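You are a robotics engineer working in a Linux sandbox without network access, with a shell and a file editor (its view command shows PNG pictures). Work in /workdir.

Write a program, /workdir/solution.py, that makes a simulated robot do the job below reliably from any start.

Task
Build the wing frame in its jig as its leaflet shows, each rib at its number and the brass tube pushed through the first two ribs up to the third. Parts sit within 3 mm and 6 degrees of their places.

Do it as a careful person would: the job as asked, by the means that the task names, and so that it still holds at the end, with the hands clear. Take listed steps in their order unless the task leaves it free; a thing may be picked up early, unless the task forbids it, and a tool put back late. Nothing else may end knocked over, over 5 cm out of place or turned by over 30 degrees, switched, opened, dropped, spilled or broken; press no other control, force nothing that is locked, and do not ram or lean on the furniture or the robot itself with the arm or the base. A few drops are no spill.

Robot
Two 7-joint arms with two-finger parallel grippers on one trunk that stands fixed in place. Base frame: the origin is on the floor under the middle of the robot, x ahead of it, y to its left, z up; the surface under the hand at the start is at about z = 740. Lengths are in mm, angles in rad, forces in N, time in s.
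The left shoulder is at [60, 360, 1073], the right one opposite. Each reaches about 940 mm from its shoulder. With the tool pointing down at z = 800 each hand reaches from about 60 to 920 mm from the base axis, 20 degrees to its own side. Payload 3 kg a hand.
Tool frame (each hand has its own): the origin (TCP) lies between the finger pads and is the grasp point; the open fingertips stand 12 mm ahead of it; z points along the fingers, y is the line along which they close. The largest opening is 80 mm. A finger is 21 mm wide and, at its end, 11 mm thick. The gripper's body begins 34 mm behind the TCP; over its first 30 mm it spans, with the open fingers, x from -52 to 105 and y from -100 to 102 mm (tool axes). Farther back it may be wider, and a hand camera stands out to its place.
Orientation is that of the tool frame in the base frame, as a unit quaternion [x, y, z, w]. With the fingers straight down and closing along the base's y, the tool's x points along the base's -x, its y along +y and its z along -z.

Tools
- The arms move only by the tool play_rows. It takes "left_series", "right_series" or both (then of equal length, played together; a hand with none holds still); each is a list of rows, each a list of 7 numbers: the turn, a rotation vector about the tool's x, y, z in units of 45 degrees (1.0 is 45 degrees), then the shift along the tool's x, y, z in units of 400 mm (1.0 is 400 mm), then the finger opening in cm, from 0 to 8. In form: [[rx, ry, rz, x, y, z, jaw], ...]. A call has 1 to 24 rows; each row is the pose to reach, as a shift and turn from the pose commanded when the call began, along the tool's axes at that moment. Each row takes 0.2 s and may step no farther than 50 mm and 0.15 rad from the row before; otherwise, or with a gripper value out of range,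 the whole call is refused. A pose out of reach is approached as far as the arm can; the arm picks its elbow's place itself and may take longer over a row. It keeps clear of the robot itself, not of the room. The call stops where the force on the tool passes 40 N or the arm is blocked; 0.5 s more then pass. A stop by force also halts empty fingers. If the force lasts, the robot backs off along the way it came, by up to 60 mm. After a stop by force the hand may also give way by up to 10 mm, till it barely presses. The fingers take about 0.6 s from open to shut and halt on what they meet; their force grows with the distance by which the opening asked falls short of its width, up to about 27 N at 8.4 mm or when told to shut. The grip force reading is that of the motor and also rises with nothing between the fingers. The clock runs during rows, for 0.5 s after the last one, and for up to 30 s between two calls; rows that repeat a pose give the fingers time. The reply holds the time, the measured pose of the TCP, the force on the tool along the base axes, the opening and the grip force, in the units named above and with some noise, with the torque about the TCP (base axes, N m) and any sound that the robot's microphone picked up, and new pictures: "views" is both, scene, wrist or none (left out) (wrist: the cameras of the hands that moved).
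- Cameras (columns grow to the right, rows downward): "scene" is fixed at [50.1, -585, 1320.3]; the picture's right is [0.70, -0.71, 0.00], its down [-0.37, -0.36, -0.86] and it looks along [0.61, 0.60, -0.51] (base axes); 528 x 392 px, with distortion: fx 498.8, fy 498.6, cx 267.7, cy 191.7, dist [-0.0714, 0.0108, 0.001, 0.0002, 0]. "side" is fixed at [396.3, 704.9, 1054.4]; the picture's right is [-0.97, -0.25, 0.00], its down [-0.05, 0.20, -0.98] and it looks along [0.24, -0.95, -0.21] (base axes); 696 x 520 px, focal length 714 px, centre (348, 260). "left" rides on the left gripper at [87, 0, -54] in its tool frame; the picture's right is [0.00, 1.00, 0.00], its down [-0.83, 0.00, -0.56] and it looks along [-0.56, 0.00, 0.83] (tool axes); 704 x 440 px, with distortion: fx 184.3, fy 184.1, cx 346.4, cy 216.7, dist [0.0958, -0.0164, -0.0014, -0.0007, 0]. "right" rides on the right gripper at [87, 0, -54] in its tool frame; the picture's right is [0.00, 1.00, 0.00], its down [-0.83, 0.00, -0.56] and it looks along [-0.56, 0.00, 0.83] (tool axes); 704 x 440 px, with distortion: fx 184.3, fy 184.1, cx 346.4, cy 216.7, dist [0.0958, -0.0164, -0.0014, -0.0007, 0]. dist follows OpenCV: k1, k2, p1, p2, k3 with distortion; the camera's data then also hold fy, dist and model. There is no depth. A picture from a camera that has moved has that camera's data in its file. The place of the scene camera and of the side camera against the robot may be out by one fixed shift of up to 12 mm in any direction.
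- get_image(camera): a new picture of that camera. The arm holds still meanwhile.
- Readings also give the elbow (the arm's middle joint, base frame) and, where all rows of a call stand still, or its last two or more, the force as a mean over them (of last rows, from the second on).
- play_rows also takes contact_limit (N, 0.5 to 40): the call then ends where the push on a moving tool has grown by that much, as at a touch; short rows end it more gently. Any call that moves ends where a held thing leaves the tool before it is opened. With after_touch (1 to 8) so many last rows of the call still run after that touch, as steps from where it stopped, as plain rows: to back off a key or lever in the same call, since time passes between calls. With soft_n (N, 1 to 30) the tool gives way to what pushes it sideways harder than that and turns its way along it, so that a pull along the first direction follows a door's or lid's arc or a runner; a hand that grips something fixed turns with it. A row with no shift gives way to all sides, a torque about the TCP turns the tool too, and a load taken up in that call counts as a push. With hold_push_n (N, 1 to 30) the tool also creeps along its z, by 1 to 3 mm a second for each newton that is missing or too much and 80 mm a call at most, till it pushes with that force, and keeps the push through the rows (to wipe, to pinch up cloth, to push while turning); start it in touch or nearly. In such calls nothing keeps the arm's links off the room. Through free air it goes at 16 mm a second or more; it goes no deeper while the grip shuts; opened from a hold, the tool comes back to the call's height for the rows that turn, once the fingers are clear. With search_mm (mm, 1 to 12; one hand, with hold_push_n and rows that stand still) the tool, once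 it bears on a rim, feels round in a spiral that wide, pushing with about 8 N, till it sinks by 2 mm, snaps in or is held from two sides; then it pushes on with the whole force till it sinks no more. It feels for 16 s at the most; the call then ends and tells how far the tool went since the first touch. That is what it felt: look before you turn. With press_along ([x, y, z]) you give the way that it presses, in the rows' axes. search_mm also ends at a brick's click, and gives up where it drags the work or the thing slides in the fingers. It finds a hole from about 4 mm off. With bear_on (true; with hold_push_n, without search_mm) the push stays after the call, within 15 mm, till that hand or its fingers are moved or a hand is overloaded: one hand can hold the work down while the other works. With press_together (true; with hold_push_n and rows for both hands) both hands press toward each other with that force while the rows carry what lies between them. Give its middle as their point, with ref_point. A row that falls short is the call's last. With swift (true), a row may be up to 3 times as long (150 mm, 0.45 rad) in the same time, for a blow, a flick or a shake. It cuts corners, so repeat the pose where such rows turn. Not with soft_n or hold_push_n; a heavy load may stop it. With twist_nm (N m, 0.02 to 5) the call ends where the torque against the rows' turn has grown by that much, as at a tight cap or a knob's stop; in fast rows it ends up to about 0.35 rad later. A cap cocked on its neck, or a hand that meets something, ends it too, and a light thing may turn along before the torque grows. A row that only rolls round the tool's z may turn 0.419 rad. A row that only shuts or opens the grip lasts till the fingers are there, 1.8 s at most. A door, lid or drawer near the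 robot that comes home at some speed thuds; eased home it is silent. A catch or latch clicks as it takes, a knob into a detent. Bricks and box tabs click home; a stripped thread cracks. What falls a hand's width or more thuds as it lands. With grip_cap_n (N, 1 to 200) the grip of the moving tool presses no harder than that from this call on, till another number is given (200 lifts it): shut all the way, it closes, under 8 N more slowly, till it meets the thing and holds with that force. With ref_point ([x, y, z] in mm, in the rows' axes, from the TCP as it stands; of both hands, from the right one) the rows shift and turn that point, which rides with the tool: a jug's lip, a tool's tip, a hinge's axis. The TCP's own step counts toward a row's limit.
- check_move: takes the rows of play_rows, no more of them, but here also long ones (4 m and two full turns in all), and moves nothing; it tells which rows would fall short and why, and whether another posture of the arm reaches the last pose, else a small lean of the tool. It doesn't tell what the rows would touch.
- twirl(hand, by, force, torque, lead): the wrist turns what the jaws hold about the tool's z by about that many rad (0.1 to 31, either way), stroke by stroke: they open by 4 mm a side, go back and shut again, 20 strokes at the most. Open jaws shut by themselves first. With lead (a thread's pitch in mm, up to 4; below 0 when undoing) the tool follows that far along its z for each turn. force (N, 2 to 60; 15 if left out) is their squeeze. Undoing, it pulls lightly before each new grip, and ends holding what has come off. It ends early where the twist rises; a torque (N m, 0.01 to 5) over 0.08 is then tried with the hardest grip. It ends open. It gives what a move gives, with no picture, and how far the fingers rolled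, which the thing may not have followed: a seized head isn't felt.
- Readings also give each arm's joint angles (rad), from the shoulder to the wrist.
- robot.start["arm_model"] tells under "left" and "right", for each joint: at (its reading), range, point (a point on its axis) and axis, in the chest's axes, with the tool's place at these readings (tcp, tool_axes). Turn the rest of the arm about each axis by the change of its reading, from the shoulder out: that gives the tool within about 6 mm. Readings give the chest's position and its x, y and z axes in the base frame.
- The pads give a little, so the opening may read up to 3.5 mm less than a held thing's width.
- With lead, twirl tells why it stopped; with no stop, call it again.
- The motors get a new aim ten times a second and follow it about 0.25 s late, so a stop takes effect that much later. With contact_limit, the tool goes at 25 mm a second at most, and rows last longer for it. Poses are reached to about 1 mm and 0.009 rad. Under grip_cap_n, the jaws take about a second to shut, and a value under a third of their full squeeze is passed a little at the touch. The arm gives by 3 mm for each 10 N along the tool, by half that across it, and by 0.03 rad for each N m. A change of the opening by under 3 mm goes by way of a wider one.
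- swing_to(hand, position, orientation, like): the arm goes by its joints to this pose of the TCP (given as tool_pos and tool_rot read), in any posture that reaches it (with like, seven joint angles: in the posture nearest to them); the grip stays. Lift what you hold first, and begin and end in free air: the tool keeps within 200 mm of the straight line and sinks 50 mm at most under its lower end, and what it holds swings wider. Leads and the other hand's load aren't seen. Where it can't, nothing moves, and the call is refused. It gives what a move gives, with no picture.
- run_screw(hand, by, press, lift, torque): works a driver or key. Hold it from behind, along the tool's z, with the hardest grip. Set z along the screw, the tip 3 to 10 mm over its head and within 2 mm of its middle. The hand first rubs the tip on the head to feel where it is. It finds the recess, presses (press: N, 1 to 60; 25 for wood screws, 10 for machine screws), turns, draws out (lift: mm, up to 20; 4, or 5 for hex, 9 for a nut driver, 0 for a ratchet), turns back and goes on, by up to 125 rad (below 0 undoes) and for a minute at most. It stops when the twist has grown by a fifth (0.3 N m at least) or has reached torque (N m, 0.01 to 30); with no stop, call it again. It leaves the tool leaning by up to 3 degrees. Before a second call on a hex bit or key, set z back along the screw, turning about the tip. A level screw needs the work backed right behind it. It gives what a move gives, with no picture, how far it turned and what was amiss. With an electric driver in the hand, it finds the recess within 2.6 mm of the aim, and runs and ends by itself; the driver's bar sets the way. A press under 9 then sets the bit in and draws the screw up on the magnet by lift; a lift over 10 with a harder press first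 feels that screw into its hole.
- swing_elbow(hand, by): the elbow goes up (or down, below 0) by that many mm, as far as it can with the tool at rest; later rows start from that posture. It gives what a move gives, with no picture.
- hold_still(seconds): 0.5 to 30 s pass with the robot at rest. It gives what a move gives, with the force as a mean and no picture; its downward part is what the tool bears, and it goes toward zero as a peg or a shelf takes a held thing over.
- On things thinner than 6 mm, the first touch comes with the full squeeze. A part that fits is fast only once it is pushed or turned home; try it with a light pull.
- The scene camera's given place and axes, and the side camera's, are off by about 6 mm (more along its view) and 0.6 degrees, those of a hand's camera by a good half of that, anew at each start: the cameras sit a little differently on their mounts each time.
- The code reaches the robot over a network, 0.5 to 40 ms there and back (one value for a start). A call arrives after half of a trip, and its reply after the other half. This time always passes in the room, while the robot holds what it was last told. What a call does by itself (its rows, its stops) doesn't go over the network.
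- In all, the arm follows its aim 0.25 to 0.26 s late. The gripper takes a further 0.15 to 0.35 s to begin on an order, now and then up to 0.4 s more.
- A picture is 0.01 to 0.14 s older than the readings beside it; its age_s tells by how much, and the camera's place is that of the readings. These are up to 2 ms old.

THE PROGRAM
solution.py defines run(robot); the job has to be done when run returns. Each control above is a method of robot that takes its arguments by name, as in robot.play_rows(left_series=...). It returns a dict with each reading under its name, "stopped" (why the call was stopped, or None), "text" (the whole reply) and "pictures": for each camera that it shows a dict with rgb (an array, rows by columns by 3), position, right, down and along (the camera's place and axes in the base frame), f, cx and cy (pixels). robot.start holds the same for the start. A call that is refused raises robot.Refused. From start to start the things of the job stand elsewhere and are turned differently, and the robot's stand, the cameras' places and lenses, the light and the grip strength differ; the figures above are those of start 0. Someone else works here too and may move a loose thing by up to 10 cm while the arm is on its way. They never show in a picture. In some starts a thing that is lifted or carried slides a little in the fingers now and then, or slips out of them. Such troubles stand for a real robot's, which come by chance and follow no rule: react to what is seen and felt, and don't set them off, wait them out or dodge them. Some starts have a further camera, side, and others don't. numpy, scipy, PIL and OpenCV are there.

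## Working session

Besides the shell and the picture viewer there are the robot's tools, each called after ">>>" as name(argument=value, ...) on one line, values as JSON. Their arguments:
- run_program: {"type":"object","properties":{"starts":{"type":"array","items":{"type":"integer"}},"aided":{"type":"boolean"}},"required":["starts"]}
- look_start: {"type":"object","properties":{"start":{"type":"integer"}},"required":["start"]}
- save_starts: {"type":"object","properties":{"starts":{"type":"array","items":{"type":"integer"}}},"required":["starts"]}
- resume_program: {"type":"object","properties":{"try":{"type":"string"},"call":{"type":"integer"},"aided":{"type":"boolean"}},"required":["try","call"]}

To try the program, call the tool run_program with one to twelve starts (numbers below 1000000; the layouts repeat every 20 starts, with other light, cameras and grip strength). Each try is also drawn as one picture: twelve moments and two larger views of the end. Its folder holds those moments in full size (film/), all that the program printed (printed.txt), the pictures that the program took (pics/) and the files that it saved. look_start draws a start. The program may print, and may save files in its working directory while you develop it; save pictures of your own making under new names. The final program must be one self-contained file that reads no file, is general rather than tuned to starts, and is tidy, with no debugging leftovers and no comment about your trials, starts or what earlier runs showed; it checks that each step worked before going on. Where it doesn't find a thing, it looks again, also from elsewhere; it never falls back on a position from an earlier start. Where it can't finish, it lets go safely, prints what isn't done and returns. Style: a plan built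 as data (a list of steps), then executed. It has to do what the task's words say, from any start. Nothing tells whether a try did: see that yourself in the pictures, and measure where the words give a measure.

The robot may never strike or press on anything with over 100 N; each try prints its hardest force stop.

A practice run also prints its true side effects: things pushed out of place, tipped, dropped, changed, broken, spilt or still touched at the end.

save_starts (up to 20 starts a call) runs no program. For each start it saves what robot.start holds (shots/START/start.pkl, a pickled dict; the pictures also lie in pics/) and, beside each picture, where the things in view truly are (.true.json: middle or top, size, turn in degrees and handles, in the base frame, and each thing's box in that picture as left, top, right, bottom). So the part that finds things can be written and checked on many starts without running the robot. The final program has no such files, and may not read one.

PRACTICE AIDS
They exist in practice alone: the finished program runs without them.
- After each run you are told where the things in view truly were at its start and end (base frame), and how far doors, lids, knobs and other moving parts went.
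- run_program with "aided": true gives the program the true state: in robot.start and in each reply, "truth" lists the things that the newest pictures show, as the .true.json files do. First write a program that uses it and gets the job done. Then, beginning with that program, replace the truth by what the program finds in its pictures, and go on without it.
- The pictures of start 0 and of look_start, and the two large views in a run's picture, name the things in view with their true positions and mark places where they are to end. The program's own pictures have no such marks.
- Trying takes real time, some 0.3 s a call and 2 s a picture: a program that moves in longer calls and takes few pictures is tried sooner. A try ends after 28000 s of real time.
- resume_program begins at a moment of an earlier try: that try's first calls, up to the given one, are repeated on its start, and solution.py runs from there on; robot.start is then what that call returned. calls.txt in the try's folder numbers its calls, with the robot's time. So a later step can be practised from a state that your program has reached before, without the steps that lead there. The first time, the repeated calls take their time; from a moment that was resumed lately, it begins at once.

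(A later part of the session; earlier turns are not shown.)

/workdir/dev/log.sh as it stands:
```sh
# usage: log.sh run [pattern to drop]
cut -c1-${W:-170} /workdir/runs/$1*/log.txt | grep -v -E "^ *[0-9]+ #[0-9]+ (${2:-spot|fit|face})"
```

>>> run_program(starts=[61,52,56,60], aided=true)

```text
start 61: the program ran to its end; ended at 1288 s after 821 calls; force stops 0; side effects: none; picture: runs/028_start61/film.png
truly, at the start (base frame, mm): wing jig middle [639.0, -70.0, 763.0], turned -90.0 degrees; first rib middle [638.0, 231.0, 762.0], turned -8.0 degrees; second rib middle [733.0, 216.0, 762.0], turned -8.0 degrees; third rib middle [574.0, 236.0, 762.0], turned -8.0 degrees; fourth rib middle [669.0, 221.0, 762.0], turned -8.0 degrees; fifth rib middle [542.0, 237.0, 762.0], turned -8.0 degrees; sixth rib middle [700.0, 212.0, 762.0], turned -8.0 degrees; seventh rib middle [605.0, 224.0, 762.0], turned -8.0 degrees; spruce spar middle [800.0, -70.0, 761.0], turned -90.0 degrees; spruce spar middle [823.0, -70.0, 761.0], turned -90.0 degrees; balsa leading edge middle [846.0, -70.0, 763.0], turned -90.0 degrees; balsa trailing edge middle [873.0, -70.0, 761.0], turned -90.0 degrees; brass joiner tube middle [755.0, -15.0, 744.0], turned 91.0 degrees; balsa tip block middle [823.0, 250.0, 750.0], turned 17.0 degrees; rib holder middle [636.0, 216.0, 749.0], turned -8.0 degrees; brass nose weight middle [580.0, -370.0, 752.0], turned -90.0 degrees
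truly, at the end (base frame, mm): wing jig middle [639.0, -70.0, 763.0], turned -90.0 degrees; first rib middle [636.0, 90.0, 777.0], turned -90.0 degrees; second rib middle [634.0, 46.0, 777.0], turned -90.0 degrees; third rib middle [631.0, 2.0, 777.0], turned -90.0 degrees; fourth rib middle [629.0, -42.0, 777.0], turned -90.0 degrees; fifth rib middle [627.0, -85.0, 777.0], turned -90.0 degrees; sixth rib middle [625.0, -130.0, 777.0], turned -90.0 degrees; seventh rib middle [623.0, -174.0, 777.0], turned -90.0 degrees; spruce spar middle [605.0, -54.0, 784.0], turned -90.0 degrees; spruce spar middle [605.0, -53.0, 770.0], turned -90.0 degrees; balsa leading edge middle [571.0, -52.0, 772.0], turned -87.0 degrees; balsa trailing edge middle [690.0, -53.0, 770.0], turned -98.0 degrees; brass joiner tube middle [628.0, 95.0, 775.0], turned 90.0 degrees; balsa tip block middle [626.0, -216.0, 777.0], turned -89.0 degrees; green outer wing middle [580.0, -513.0, 763.0], turned -90.0 degrees; green wing's holder middle [580.0, -525.0, 749.0], turned -90.0 degrees
truly, parts that move: brown mailer right lid wing turns from 90 (shut) to 0 (open) degrees: 0 at the start, 0 to 0 on the way, 0 at the end; brown mailer right back ear turns from 90 (shut) to 0 (open) degrees: 0 at the start, 0 to 0 on the way, 0 at the end
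push the tube through ribs 1 and 2 up to rib 3: no clear way for the left hand
push the tube through ribs 1 and 2 up to rib 3: there is no room to grip the tube
push the tube through ribs 1 and 2 up to rib 3: there is no room to grip the tube
push the tube through ribs 1 and 2 up to rib 3: there is no room to grip the tube
UNDONE 2

start 52: the program ran to its end; ended at 1277 s after 817 calls; force stops 0; side effects: none; picture: runs/028_start52/film.png
truly, at the start (base frame, mm): wing jig middle [639.0, -220.0, 763.0], turned -90.0 degrees; first rib middle [673.0, 96.0, 762.0], turned -16.0 degrees; second rib middle [765.0, 68.0, 762.0], turned -16.0 degrees; third rib middle [611.0, 109.0, 762.0], turned -16.0 degrees; fourth rib middle [703.0, 81.0, 762.0], turned -16.0 degrees; fifth rib middle [579.0, 114.0, 762.0], turned -16.0 degrees; sixth rib middle [732.0, 69.0, 762.0], turned -16.0 degrees; seventh rib middle [639.0, 93.0, 762.0], turned -16.0 degrees; spruce spar middle [788.0, -202.0, 761.0], turned -92.0 degrees; spruce spar middle [811.0, -203.0, 761.0], turned -92.0 degrees; balsa leading edge middle [834.0, -204.0, 763.0], turned -92.0 degrees; balsa trailing edge middle [861.0, -204.0, 761.0], turned -92.0 degrees; brass joiner tube middle [765.0, -202.0, 762.0], turned -92.0 degrees; balsa tip block middle [852.0, 85.0, 750.0], turned -3.0 degrees; rib holder middle [669.0, 81.0, 749.0], turned -16.0 degrees; blue spares carton middle [610.0, 318.0, 748.0], turned -84.0 degrees
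truly, at the end (base frame, mm): wing jig middle [639.0, -220.0, 763.0], turned -90.0 degrees; first rib middle [635.0, -60.0, 777.0], turned -90.0 degrees; second rib middle [633.0, -104.0, 777.0], turned -91.0 degrees; third rib middle [630.0, -148.0, 777.0], turned -90.0 degrees; fourth rib middle [628.0, -192.0, 777.0], turned -90.0 degrees; fifth rib middle [627.0, -236.0, 777.0], turned -90.0 degrees; sixth rib middle [625.0, -280.0, 777.0], turned -90.0 degrees; seventh rib middle [623.0, -324.0, 777.0], turned -90.0 degrees; spruce spar middle [605.0, -204.0, 784.0], turned -90.0 degrees; spruce spar middle [605.0, -203.0, 770.0], turned -90.0 degrees; balsa leading edge middle [571.0, -202.0, 772.0], turned -87.0 degrees; balsa trailing edge middle [691.0, -203.0, 770.0], turned -98.0 degrees; brass joiner tube middle [627.0, -95.0, 775.0], turned -90.0 degrees; balsa tip block middle [626.0, -366.0, 777.0], turned -90.0 degrees; brass nose weight middle [580.0, -520.0, 752.0], turned -90.0 degrees; yellow flight battery middle [655.0, -520.0, 752.0], turned -86.0 degrees
truly, parts that move: brown mailer lid turns from 90 (shut) to 0 (open) degrees: -0 at the start, -0 to -0 on the way, -0 at the end; brown mailer back wall turns from 90 (shut) to 0 (open) degrees: -0 at the start, -0 to -0 on the way, -0 at the end
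UNDONE 0

start 56: the program ran to its end; ended at 1069 s after 653 calls; force stops 0; side effects: none; picture: runs/028_start56/film.png
truly, at the start (base frame, mm): wing jig middle [639.0, -220.0, 763.0], turned -90.0 degrees; first rib middle [675.0, 54.0, 762.0], turned -1.0 degrees; second rib middle [771.0, 51.0, 762.0], turned -1.0 degrees; third rib middle [611.0, 51.0, 762.0], turned -1.0 degrees; fourth rib middle [707.0, 47.0, 762.0], turned -1.0 degrees; fifth rib middle [579.0, 47.0, 762.0], turned -1.0 degrees; sixth rib middle [739.0, 43.0, 762.0], turned -1.0 degrees; seventh rib middle [643.0, 42.0, 762.0], turned -1.0 degrees; spruce spar middle [800.0, -220.0, 761.0], turned -90.0 degrees; spruce spar middle [823.0, -220.0, 761.0], turned -90.0 degrees; balsa leading edge middle [846.0, -220.0, 763.0], turned -90.0 degrees; balsa trailing edge middle [873.0, -220.0, 761.0], turned -90.0 degrees; brass joiner tube middle [755.0, -282.0, 744.0], turned 86.0 degrees; balsa tip block middle [842.0, 1.0, 750.0], turned -10.0 degrees; rib holder middle [675.0, 39.0, 749.0], turned -1.0 degrees; brass nose weight middle [580.0, -520.0, 752.0], turned -90.0 degrees
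truly, at the end (base frame, mm): wing jig middle [639.0, -220.0, 763.0], turned -90.0 degrees; first rib middle [635.0, -60.0, 777.0], turned -90.0 degrees; second rib middle [633.0, -104.0, 777.0], turned -90.0 degrees; third rib middle [631.0, -148.0, 777.0], turned -90.0 degrees; fourth rib middle [629.0, -192.0, 777.0], turned -90.0 degrees; fifth rib middle [628.0, -236.0, 777.0], turned -90.0 degrees; sixth rib middle [721.0, 22.0, 758.0], turned 0.0 degrees; seventh rib middle [643.0, 42.0, 762.0], turned -1.0 degrees; spruce spar middle [791.0, -220.0, 761.0], turned -90.0 degrees; spruce spar middle [605.0, -203.0, 770.0], turned -90.0 degrees; balsa leading edge middle [571.0, -202.0, 772.0], turned -87.0 degrees; balsa trailing edge middle [690.0, -205.0, 770.0], turned -98.0 degrees; brass joiner tube middle [755.0, -282.0, 744.0], turned 86.0 degrees; balsa tip block middle [626.0, -365.0, 777.0], turned -91.0 degrees; brass nose weight middle [580.0, -520.0, 752.0], turned -90.0 degrees; yellow flight battery middle [655.0, -520.0, 752.0], turned -86.0 degrees
truly, parts that move: brown mailer lid turns from 90 (shut) to 0 (open) degrees: -0 at the start, -0 to -0 on the way, -0 at the end; brown mailer back wall turns from 90 (shut) to 0 (open) degrees: -0 at the start, -0 to -0 on the way, -0 at the end; brown mailer right lid wing turns from 90 (shut) to 0 (open) degrees: 0 at the start, 0 to 0 on the way, 0 at the end
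stand rib 6 at its number: the right hand stopped in row 9 (right hand): the held thing left the tool; the commanded pose is now the measured one
stand rib 6 at its number: the rib 6 was not found
stand rib 6 at its number: the rib 6 was not found
stand rib 6 at its number: the rib 6 was not found
UNDONE 5

start 60: the program ran to its end; ended at 1224 s after 819 calls; force stops 0; side effects: none; picture: runs/028_start60/film.png
truly, at the start (base frame, mm): wing jig middle [575.0, -191.0, 763.0], turned -83.0 degrees; first rib middle [638.0, 95.0, 762.0], turned -6.0 degrees; second rib middle [733.0, 83.0, 762.0], turned -6.0 degrees; third rib middle [574.0, 97.0, 762.0], turned -6.0 degrees; fourth rib middle [669.0, 86.0, 762.0], turned -6.0 degrees; fifth rib middle [542.0, 96.0, 762.0], turned -6.0 degrees; sixth rib middle [701.0, 78.0, 762.0], turned -6.0 degrees; seventh rib middle [605.0, 86.0, 762.0], turned -6.0 degrees; spruce spar middle [750.0, -170.0, 761.0], turned -90.0 degrees; spruce spar middle [773.0, -170.0, 761.0], turned -90.0 degrees; balsa leading edge middle [796.0, -170.0, 763.0], turned -90.0 degrees; balsa trailing edge middle [823.0, -170.0, 761.0], turned -90.0 degrees; brass joiner tube middle [727.0, -170.0, 762.0], turned -90.0 degrees; balsa tip block middle [796.0, 156.0, 750.0], turned 8.0 degrees; rib holder middle [637.0, 80.0, 749.0], turned -6.0 degrees; red spares carton middle [635.0, 363.0, 748.0], turned -95.0 degrees
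truly, at the end (base frame, mm): wing jig middle [575.0, -191.0, 763.0], turned -83.0 degrees; first rib middle [552.0, -32.0, 777.0], turned -83.0 degrees; second rib middle [555.0, -76.0, 777.0], turned -83.0 degrees; third rib middle [558.0, -120.0, 777.0], turned -83.0 degrees; fourth rib middle [561.0, -165.0, 777.0], turned -83.0 degrees; fifth rib middle [565.0, -209.0, 777.0], turned -83.0 degrees; sixth rib middle [568.0, -252.0, 777.0], turned -83.0 degrees; seventh rib middle [571.0, -296.0, 777.0], turned -83.0 degrees; spruce spar middle [539.0, -178.0, 784.0], turned -83.0 degrees; spruce spar middle [539.0, -178.0, 770.0], turned -83.0 degrees; balsa leading edge middle [505.0, -181.0, 772.0], turned -81.0 degrees; balsa trailing edge middle [624.0, -168.0, 770.0], turned -91.0 degrees; brass joiner tube middle [549.0, -68.0, 775.0], turned -83.0 degrees; balsa tip block middle [579.0, -337.0, 777.0], turned -83.0 degrees; green outer wing middle [530.0, -613.0, 763.0], turned -90.0 degrees; blue canopy middle [659.0, -545.0, 751.0], turned -90.0 degrees
truly, parts that move: brown mailer lid turns from 90 (shut) to 0 (open) degrees: -0 at the start, -0 to -0 on the way, -0 at the end; brown mailer tuck flap turns from 90 (shut) to 0 (open) degrees: -0 at the start, -0 to -0 on the way, -0 at the end
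UNDONE 0
```

```bash
cd /workdir; W=150 sh dev/log.sh 028_start61 'face|STATE|ribs|press |spot|fit|found|parked' | sed -n '/STEP push the tube/,$p' | head -42; W=190 sh dev/log.sh 028_start56 'face|STATE|ribs|press |spot|fit|found|parked' | sed -n '/STEP stand rib 6/,$p' | head -12; grep -h -E "UNW|SHORT" runs/028*/log.txt | cut -c1-200; grep -h parked runs/028*/log.txt | awk '{print $4,$5,$6}' | sort -n | sed -n '1p;$p'
```

```text
 909 #689 STEP push the tube through ribs 1 and 2 up to rib 3 0
 915 #689 route tube 34.50 Lf x18 z9.0 l0 r0 o13 c20 drag:L y1 l0 by(2 75)
 937 #700 route tube 34.50 Lf x18 z9.0 l0 r0 o13 c20 drag:L y1 l0 by(2 75)
 942 #702 last look tube 0.93 102 [1.13 -0.58 -0.10 | -0.00 -0.00 0.28]
 944 #704 shove down True (0.24 -0.13 -0.24) (-0.10 0.30 0.30)
 944 #704 drag (0.00 0.00 0.00) (-0.10 0.30 0.30)
 945 #705 drag (0.80 6.80 0.00) (0.30 -0.80 3.40)
 946 #706 drag (0.20 18.20 0.20) (0.60 -1.40 1.90)
 947 #707 drag (0.50 24.80 0.20) (-0.50 -0.50 2.00)
 949 #708 drag (1.20 32.50 0.30) (-0.20 0.50 2.60)
 950 #709 drag (0.90 41.90 0.10) (-0.60 -1.00 3.10)
 951 #710 drag (1.40 50.10 0.10) (0.40 0.10 3.80)
 952 #711 drag (1.30 58.20 0.10) (-0.70 -0.90 3.20)
 953 #712 drag (2.30 66.90 0.20) (0.20 -1.40 3.10)
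 955 #713 shoved (1.94 74.47 -0.04) (2.16 74.97 0.00) (-0.20 -2.60 3.50)
 960 #714 route tube 24.00 Lf x18 z9.0 l0 r0 o11 c24 None
 964 #716 T-moved tube (755.00 -15.00 744.00 91.00 0.00) (757.00 59.00 744.00 91.00 0.00)
 972 #720 route tube 19.50 Lf x18 z9.0 l0 r0 o13 c20 None
 977 #723 last look tube 0.90 105 [0.19 0.36 -0.31 | 0.00 -0.00 -0.11]
 983 #735 gripped tube 7.00 (-0.05 -0.10 0.19) (0.15 0.05 -0.22)
 988 #739 T-held tube (0.96 0.18 -0.83) (90.00 1.00)
 988 #739 HOLD tube 0.84 0.76 7.00
 996 #749 fed 88.00 ((0 0) (0 0)) True [85.47 -0.26 0.03 | -0.10 -0.11 -0.09] (-0.70 -0.30 0.50)
1003 #757 fed 88.00 ((-1 0) (-1 0)) False [81.77 -0.96 0.53 | -0.10 -0.11 -0.09] (-0.20 0.30 -0.10)
1012 #763 fed 44.00 ((-1 0) (-1 0)) False [41.63 -0.80 -0.11 | -0.02 0.13 -0.09] (0.10 0.10 -0.10)
1014 #765 SETBACK no clear way for the left hand 
1019 #770 T-moved tube (627.00 151.00 805.00 90.00 1.00) (628.00 95.00 775.00 90.00 1.00)
1042 #784 STEP push the tube through ribs 1 and 2 up to rib 3 1
1043 #784 SETBACK there is no room to grip the tube 
1070 #800 STEP push the tube through ribs 1 and 2 up to rib 3 2
1070 #800 SETBACK there is no room to grip the tube 
1101 #819 STEP push the tube through ribs 1 and 2 up to rib 3 3
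1101 #819 SETBACK there is no room to grip the tube 
1108 #821 UNDONE (push the tube through ribs 1 and 2 up to rib 3 check the whole frame)
 820 #564 STEP stand rib 6 at its number 0
 821 #564 route rib 6 7.69 R x20 z19.5 l8 r0 o16 c8 None
 828 #571 route rib 6 7.46 R x20 z19.5 l8 r0 o16 c7 None
 831 #573 last look rib 6 0.95 86 [0.33 0.06 -0.02 | 0.00 0.00 0.07]
 838 #588 gripped rib 6 3.20 (-0.17 -0.05 -0.40) (-0.21 0.01 0.20)
 842 #591 stopped stopped in row 9 (right hand): the held thing left the tool; the commanded pose is now the measured one
 842 #591 SHORT [624.30 -280.17 818.15 | 179.98 8.01 -179.98] [703.10 -61.70 834.90 | 179.97 7.96 -119.99] 198.41 time: 915.6 (0.28 0.75 0.17 1.64 -0.05 0.65 -0.62)
 842 #591 SETBACK the right hand stopped in row 9 (right hand): the held thing left the tool; the commanded pose is now the measured one 
 847 #596 T-moved rib 6 (739.00 43.00 762.00 -1.00 0.00) (721.00 22.00 758.00 0.00 67.00)
 876 #612 STEP stand rib 6 at its number 1
 876 #612 SETBACK the rib 6 was not found 
 910 #630 STEP stand rib 6 at its number 2
 842 #591 SHORT [624.30 -280.17 818.15 | 179.98 8.01 -179.98] [703.10 -61.70 834.90 | 179.97 7.96 -119.99] 198.41 time: 915.6 (0.28 0.75 0.17 1.64 -0.05 0.65 -0.62)
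(-0.07 0.17 -0.30
(0.10 0.17 -0.47
```

View /workdir/runs/028_start56/film.png

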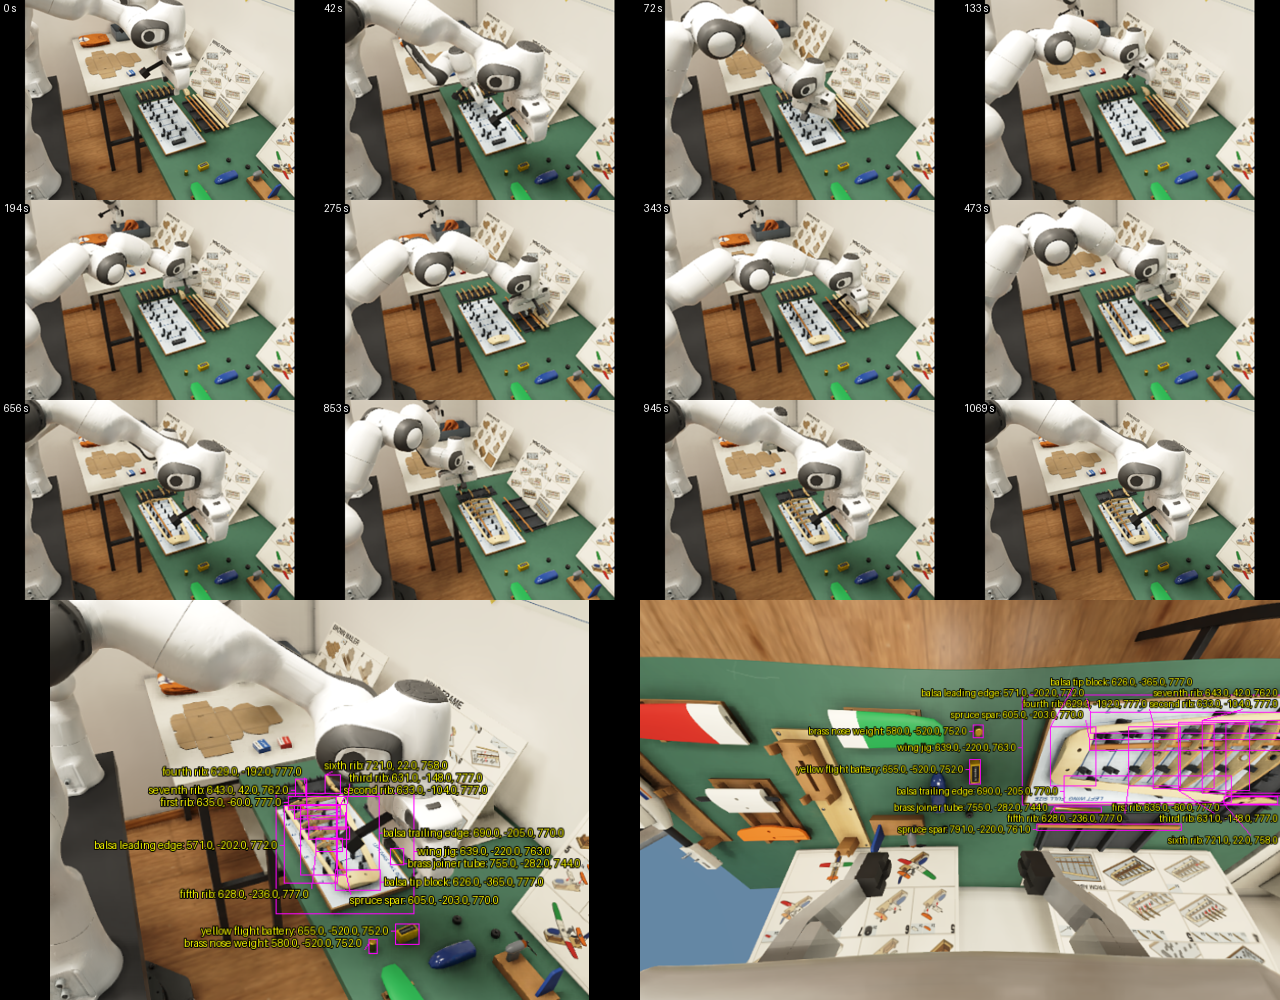

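```bash
cd /workdir; ls runs/028_start56/pics | grep png | tail -32 | tr '\n' ' '; tail -n +588 runs/028_start56/calls.txt | head -12 | cut -c1-150
```

```text
568_right.png 571_right.png 573_right.png 575_right.png 577_right.png 596_right.png 611_right.png 613_right.png 616_right.png 618_right.png 620_right.png 622_right.png 646_right.png 648_right.png 650_right.png 657_left.png 659_left.png 661_left.png 663_left.png 668_right.png 670_right.png 672_right.png 677_left.png 680_left.png 682_left.png 687_right.png 689_right.png 691_right.png 697_left.png 699_left.png 701_left.png 704_left.png 588 909.4 s play_rows
589 911.9 s play_rows
590 913.5 s play_rows
591 915.6 s play_rows
592 916.6 s play_rows
593 921.5 s play_rows
594 922.3 s play_rows
595 927.6 s play_rows
596 927.6 s get_image
597 930.0 s play_rows
598 930.0 s get_image
599 932.4 s play_rows
```

```bash
cd /workdir; wc -l src/*.py; cat src/a_geometry.py src/b_models.py
```

```text
  158 src/a_geometry.py
  176 src/b_models.py
  242 src/c_vision.py
  159 src/d_hand.py
  214 src/e_bench.py
  226 src/f_grip.py
  287 src/g_steps.py
  100 src/h_plan.py
 1562 total
"""Builds the model wing frame in its jig, following the leaflet.

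Every thing on the bench is modelled as convex pieces. The hand cameras find
the things by fitting those models to the edges in their pictures; the same
models give the clearances for each grip. Lengths are in mm, and angles in
degrees unless they are part of a rotation vector.
"""
import contextlib
import functools
import itertools
from dataclasses import dataclass, replace

import cv2
import numpy as np
from scipy.ndimage import gaussian_filter1d, map_coordinates
from scipy.optimize import linear_sum_assignment
from scipy.spatial import ConvexHull
from scipy.spatial.transform import Rotation


class Setback(Exception):
    """A step did not work out; it can be tried again after a new look."""


class OutOfReach(Setback):
    """An arm did not get all the way to its goal."""


# ---------------------------------------------------------------- geometry

def pose(shift=(0, 0, 0), **turns):
    """A 4 x 4 pose: the shift, then the named turns (x=, y=, z=) in order."""
    result = np.eye(4)
    for axis, angle in turns.items():
        result[:3, :3] = result[:3, :3] @ cv2.Rodrigues(np.radians(angle) * np.eye(3)["xyz".index(axis)])[0]
    result[:3, 3] = shift
    return result


def twist(six):
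    """The pose of a shift and a rotation vector."""
    result = pose(six[:3])
    result[:3, :3] = Rotation.from_rotvec(six[3:]).as_matrix()
    return result


def untwist(frame):
    return np.r_[frame[:3, 3], Rotation.from_matrix(frame[:3, :3]).as_rotvec()]


def inverse(frame):
    result = np.eye(4)
    result[:3, :3] = frame[:3, :3].T
    result[:3, 3] = -frame[:3, :3].T @ frame[:3, 3]
    return result


def apply(frame, points):
    return np.asarray(points, float) @ frame[:3, :3].T + frame[:3, 3]


def moved(frame, shift):
    """The pose shifted along the base axes."""
    return pose(shift) @ frame


def between(first, second, share):
    """The pose that lies this share of the way from the first to the second."""
    return first @ twist(untwist(inverse(first) @ second) * share)


def heading(frame):
    return np.degrees(np.arctan2(frame[1, 0], frame[0, 0]))


def unit(vectors):
    return vectors / np.maximum(np.linalg.norm(vectors, axis=-1, keepdims=True), 1e-9)


def box(xs, ys, zs):
    return np.array(list(itertools.product(xs, ys, zs)), float)


def prism(outline, ys):
    """An outline in x and z, drawn out along y."""
    return np.array([(x, y, z) for y in ys for x, z in outline], float)


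def circle(radius, sides=16):
    angles = np.arange(sides) * 2 * np.pi / sides
    return radius * np.c_[np.cos(angles), np.sin(angles)]


class Shape:
    """Convex pieces, with points sampled along their edges."""

    def __init__(self, pieces, spacing=2.5):
        faces, samples = [], []
        for corners in pieces:
            planes = []
            for plane in ConvexHull(corners).equations:
                if not any(np.allclose(plane, known, atol=1e-5) for known in planes):
                    planes.append(plane)
            planes = np.array(planes)
            faces.append(planes)
            touching = np.abs(corners @ planes[:, :3].T + planes[:, 3]) < 1e-3
            for a, b in itertools.combinations(range(len(corners)), 2):
                shared = np.flatnonzero(touching[a] & touching[b])
                if len(shared) == 2:
                    edge = corners[b] - corners[a]
                    length = np.linalg.norm(edge)
                    count = int(np.clip(length / spacing, min(3, np.ceil(length / 1.5)), 60))
                    samples += [np.vstack([corners[a] + edge * (i + 0.5) / count, edge / length,
                                           planes[shared, :3]]) for i in range(count)]
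        samples = np.array(samples)
        self.points, self.tangents, self.normals = samples[:, 0], samples[:, 1], samples[:, 2:]
        self.planes = np.tile([0.0, 0, 0, -1], (len(faces), max(map(len, faces)), 1))
        for row, planes in zip(self.planes, faces):
            row[:len(planes)] = planes
        self.corners = np.vstack(pieces)
        self.low, self.high = self.corners.min(0), self.corners.max(0)
        self.centres = np.array([(p.min(0) + p.max(0)) / 2 for p in pieces])
        self.radii = np.array([np.linalg.norm(np.ptp(p, axis=0)) / 2 for p in pieces])

    def hit(self, origin, rays):
        """How far each ray goes before it meets the shape (inf if it misses)."""
        towards = self.centres - origin
        aside = np.sum(towards ** 2, 1) - (rays @ towards.T) ** 2
        ray, piece = np.nonzero(aside < self.radii ** 2)
        planes = self.planes[piece]
        rate = np.einsum("ijk,ik->ij", planes[..., :3], rays[ray]) + 1e-12
        crossing = -(planes[..., :3] @ origin + planes[..., 3]) / rate
        enter = np.where(rate < 0, crossing, -np.inf).max(1)
        leave = np.where(rate > 0, crossing, np.inf).min(1)
        met = (enter < leave) & (enter > 0)
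        distance = np.full(len(rays), np.inf)
        np.minimum.at(distance, ray[met], enter[met])
        return distance

    def clearance(self, points, limit):
        """About how far the nearest of the points is outside the shape, up to the limit."""
        points = points[np.all((points > self.low - limit) & (points < self.high + limit), axis=1)]
        apart = np.linalg.norm(points[:, None] - self.centres, axis=2) - self.radii
        point, piece = np.nonzero(apart < limit)
        planes = self.planes[piece]
        heights = np.einsum("ijk,ik->ij", planes[..., :3], points[point]) + planes[..., 3]
        heights[~planes[..., :3].any(2)] = -np.inf
        return heights.max(1).min(initial=limit)


def distance(first, first_pose, second, second_pose, limit):
    """About how far two shapes are apart, up to the limit; below 0 they overlap."""
    into = inverse(second_pose) @ first_pose
    corners = apply(into, first.corners)
    if np.any(corners.min(0) > second.high + limit) or np.any(corners.max(0) < second.low - limit):
        return limit
    return min(second.clearance(apply(into, first.points), limit),
               first.clearance(apply(inverse(into), second.points), limit))


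# ---------------------------------------------------------------- the kit
#
# The jig's frame lies on its plan sheet: x runs from the leading to the
# trailing edge and y from the tip to the root. A part's frame has x along its
# length, from nose to tail or from tip to root, and y across it.

TABLE = 740.0
BOARD = 14.2
SEAT = 12.7
RIB_CRADLE = 7.9
SPAR_X = -33.5
RIB_YS = 160.0 - 44.0 * np.arange(7)
STRIP_HALF = 147.0
STRIP_Y = 16.8
WEB_TOP = 13.8
TUBE_HOLE = (22.0, 0.0, 9.0)
TUBE_HALF = 50.0
SLOTS = 32.0 * np.arange(-3, 4)

# Colour mixes in which a thing stands out from its surroundings.
WOOD = (1.0, 0.0, -1.0)
DARK = (-0.3, -0.6, -0.1)
GREY = (0.4, -1.0, 0.2)
PAPER = (1.0, -0.9, 0.0)


@dataclass(eq=False)
class Thing:
    name: str
    kind: str
    shape: Shape
    colour: tuple
    home: np.ndarray = None
    bulk: Shape = None
    lines: np.ndarray = None
    stop: float = 0.0
    pose: np.ndarray = None
    last_pose: np.ndarray = None

    def __post_init__(self):
        self.bulk = self.bulk or self.shape

    @property
    def middle(self):
        return apply(self.pose, (self.bulk.low + self.bulk.high) / 2)

    def both_ways(self):
        """Its pose, and that pose turned end for end."""
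        return [self.pose, pose(self.middle, z=180) @ moved(self.pose, -self.middle)]

    def forget(self):
        if self.pose is not None:
            self.last_pose, self.pose = self.pose, None


def strip_line(root_x, sweep):
    """The place of a strip that moves by sweep along x from one rib to the next."""
    slope = sweep / 44.0
    return pose((root_x + slope * (STRIP_Y - RIB_YS[0]), STRIP_Y, SEAT), z=-np.degrees(np.arctan(slope)))


LEADING_LINE, SPAR_LINE, TRAILING_LINE = strip_line(-74.2, -2), strip_line(SPAR_X, 0), strip_line(71.35, 6)
# The heights of the stops at the strips' root ends.
LEADING_STOP, SPAR_STOP, TRAILING_STOP = 8.0, 19.9, 5.8


def cradle(place, half, top):
    """A post with a chamfered slot along its y."""
    outer = half + 3.4
    wall = np.array([(half, 0), (outer, 0), (outer, top), (half + 2, top), (half, top - 2.4)])
    pieces = [box((-outer, outer), (-3.5, 3.5), (-SEAT, 0))]
    pieces += [prism(wall * (side, 1), (-3.5, 3.5)) for side in (-1, 1)]
    return [apply(place, piece) for piece in pieces]


def jig_model():
    posts = [box((-45.4, 14.3), (-152.4, -134.5), (0, SEAT))]
    for x, y in itertools.product((-49.5, 11.5), RIB_YS):
        posts += cradle(pose((x, y, SEAT), z=90), 2.44, RIB_CRADLE)
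    for line, half, stop in ((LEADING_LINE, 4.47, LEADING_STOP), (SPAR_LINE, 4.47, SPAR_STOP),
                             (TRAILING_LINE, 8.45, TRAILING_STOP)):
        for y in (138, 50, -82):
            posts += cradle(line @ pose((0, (y - STRIP_Y) / line[1, 1], 0)), half, 5.9)
        x = apply(line, (0, 150.7, 0))[0]
        posts.append(box((x - 4.85, x + 4.85), (164.6, 170.4), (0, SEAT + stop)))
    pins = [box((x - 2.5, x + 2.5), (-146, -141), (SEAT, SEAT + 12)) for x in (-33.5, 2.5)]
    board = box((-96, 96), (-187, 187), (-BOARD, 0))
    printed = [[(x, y, 0), (1, 0, 0)] for k, y in enumerate(RIB_YS) for x in np.arange(-60 + 1.5 * k, 62 - 6.2 * k, 2)]
    printed += [[(x, y, 0), (0, 1, 0)] for x in (-29.5, -37.5) for y in np.arange(-130, 130, 3)]
    return Thing("jig", "fixture", Shape(posts), DARK, bulk=Shape(posts + pins + [board]), lines=np.array(printed))


def holder_model():
    pieces = [box((-110, 110), (-43, 43), (0, 5))]
    for y in (-32.5, 30):
        ys = (y - 4.5, y + 4.5)
        pieces.append(box((-106, 106), ys, (5, 12)))
        pieces += [box((x + 2.5 * side, x + 6 * side), ys, (12, 19)) for x in SLOTS for side in (-1, 1)]
    return Thing("rib holder", "fixture", Shape(pieces), GREY)


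def rack_model():
    pieces = [box((-57.5, 61.5), (-125, 125), (0, 6))]
    pieces += [box((-57.5, 57.5), (y - 4, y + 4), (6, 18)) for y in (-114.5, -35.5, 35.5, 114.5)]
    pieces += [box((x - 1.5, x + 1.5), (y - 4, y + 4), (18, 23)) for x in (-54, -42) for y in (-35.5, 35.5)]
    return Thing("stick holder", "fixture", Shape(pieces), GREY)


def leaflet_model():
    """The leaning card; its frame lies under the middle of its lower edge."""
    card = prism([(0, 4), (150, 265), (152, 265), (2, 4)], (-210, 210))
    stand = prism([(-5, 0), (151, 265), (230, 265), (100, 0)], (-210, 210))
    return Thing("leaflet", "fixture", Shape([card]), PAPER, bulk=Shape([stand]))


def rib_model(k):
    nose, tail, notch = -35.7 + 2 * k, 96.0 - 6 * k, 4.45
    front = [(nose + 1.2, 0), (nose, 1.2), (-notch, 0)]
    front += [(nose + (-notch - nose) * share, z) for share, z in ((0, 10), (0.25, 13.8), (0.6, 17.3), (1, 20.3))]
    rear = [(tail - 1.2, 0), (tail, 1.2), (notch, 0)]
    rear += [(notch + (tail - notch) * share, z) for share, z in ((0, 20.1), (0.27, 18.6), (0.6, 13.4), (1, 5))]
    pieces = [prism(front, (-2, 2)), prism(rear, (-2, 2)), box((-notch - 1, notch + 1), (-2, 2), (6.15, WEB_TOP))]
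    return Thing(f"rib {k + 1}", "rib", Shape(pieces), WOOD, home=pose((SPAR_X, RIB_YS[k], SEAT)))


def strip_model(name, section, line, stop):
    corners = apply(pose(z=-90), prism(section, (-STRIP_HALF, STRIP_HALF)))
    return Thing(name, "strip", Shape([corners]), WOOD, home=line @ pose(z=90), stop=stop)


def block_model():
    profile = [(0.02, 0), (0, 3.4), (0, 10.1), (0.14, 18), (0.31, 19.7), (0.51, 18.4), (1, 2.8), (1, 0)]
    sections = [(15, -51.4, 51.7, 1), (-3.1, -47.3, 48.5, 0.95), (-13.5, -36.7, 37.5, 0.7), (-15.1, -29.9, 29.8, 0.59)]
    corners = [(nose + (tail - nose) * share, y, z * scale) for y, nose, tail, scale in sections for share, z in profile]
    return Thing("tip block", "block", Shape([np.array(corners)]), WOOD, home=pose((-12.8, -145.4, SEAT)))


def tube_model():
    corners = np.vstack([prism(circle(4), (2 - TUBE_HALF, TUBE_HALF - 2)), prism(circle(3), (-TUBE_HALF, TUBE_HALF))])
    home = pose((SPAR_X, RIB_YS[2] + 2 + TUBE_HALF, SEAT)) @ pose(TUBE_HOLE, z=90)
    return Thing("tube", "tube", Shape([apply(pose(z=-90), corners)]), WOOD, home=home)


def kit():
    spar = [(-3.2, 0), (-4, 0.8), (-4, 5.2), (-3.2, 6), (3.2, 6), (4, 5.2), (4, 0.8), (3.2, 0)]
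    leading = [(-3, 0), (4, 0), (4, 10), (0, 8.7), (-3, 6.8), (-4, 3.5), (-4, 1.2)]
    trailing = [(-8, 0), (8, 0), (8, 1.9), (-8, 5.5)]
    things = [jig_model(), holder_model(), rack_model(), leaflet_model(),
              strip_model("trailing edge", trailing, TRAILING_LINE, TRAILING_STOP),
              strip_model("leading edge", leading, LEADING_LINE, LEADING_STOP),
              strip_model("lower spar", spar, SPAR_LINE, SPAR_STOP),
              strip_model("upper spar", spar, moved(SPAR_LINE, (0, 0, WEB_TOP)), SPAR_STOP - WEB_TOP),
              *map(rib_model, range(7)), block_model(), tube_model()]
    return {thing.name: thing for thing in things}


@functools.lru_cache(maxsize=None)
def gripper_shape(opening):
    """Fingers, body, camera and wrist in the tool's frame, for a whole-numbered opening."""
    pieces = [box((-half, half), side * (opening / 2 + np.array([0, thick])), zs) for side in (-1, 1)
              for half, thick, zs in ((10.9, 11.9, (-3.7, 12)), (12.1, 22.7, (-20, -3.7)), (12.1, 29, (-34, -20)))]
    pieces.append(box((-34, 34), (-101, 101), (-105, -33)))
    pieces.append(box((-52, 87), (-24, 24), (-105, -44)))
    pieces.append(prism(circle(20, 8) + (87, -54), (-22, 22)))
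    pieces.append(box((-52, 52), (-52, 52), (-230, -105)))
    return Shape(pieces, spacing=6.0)


def fingers_as_seen(opening):
    """The fingers' pads and shanks as the camera sees them."""
    pad = [(0, 10), (14, 10), (16, -9), (0, -9)]
    shank = [(5, -6), (17, -4), (28, -22), (28, -40), (12, -40), (12, -22)]
    return [np.array([(x, side * (opening / 2 + y), z) for x in (-11, 11) for y, z in outline])
            for side in (-1, 1) for outline in (pad, shank)]
```

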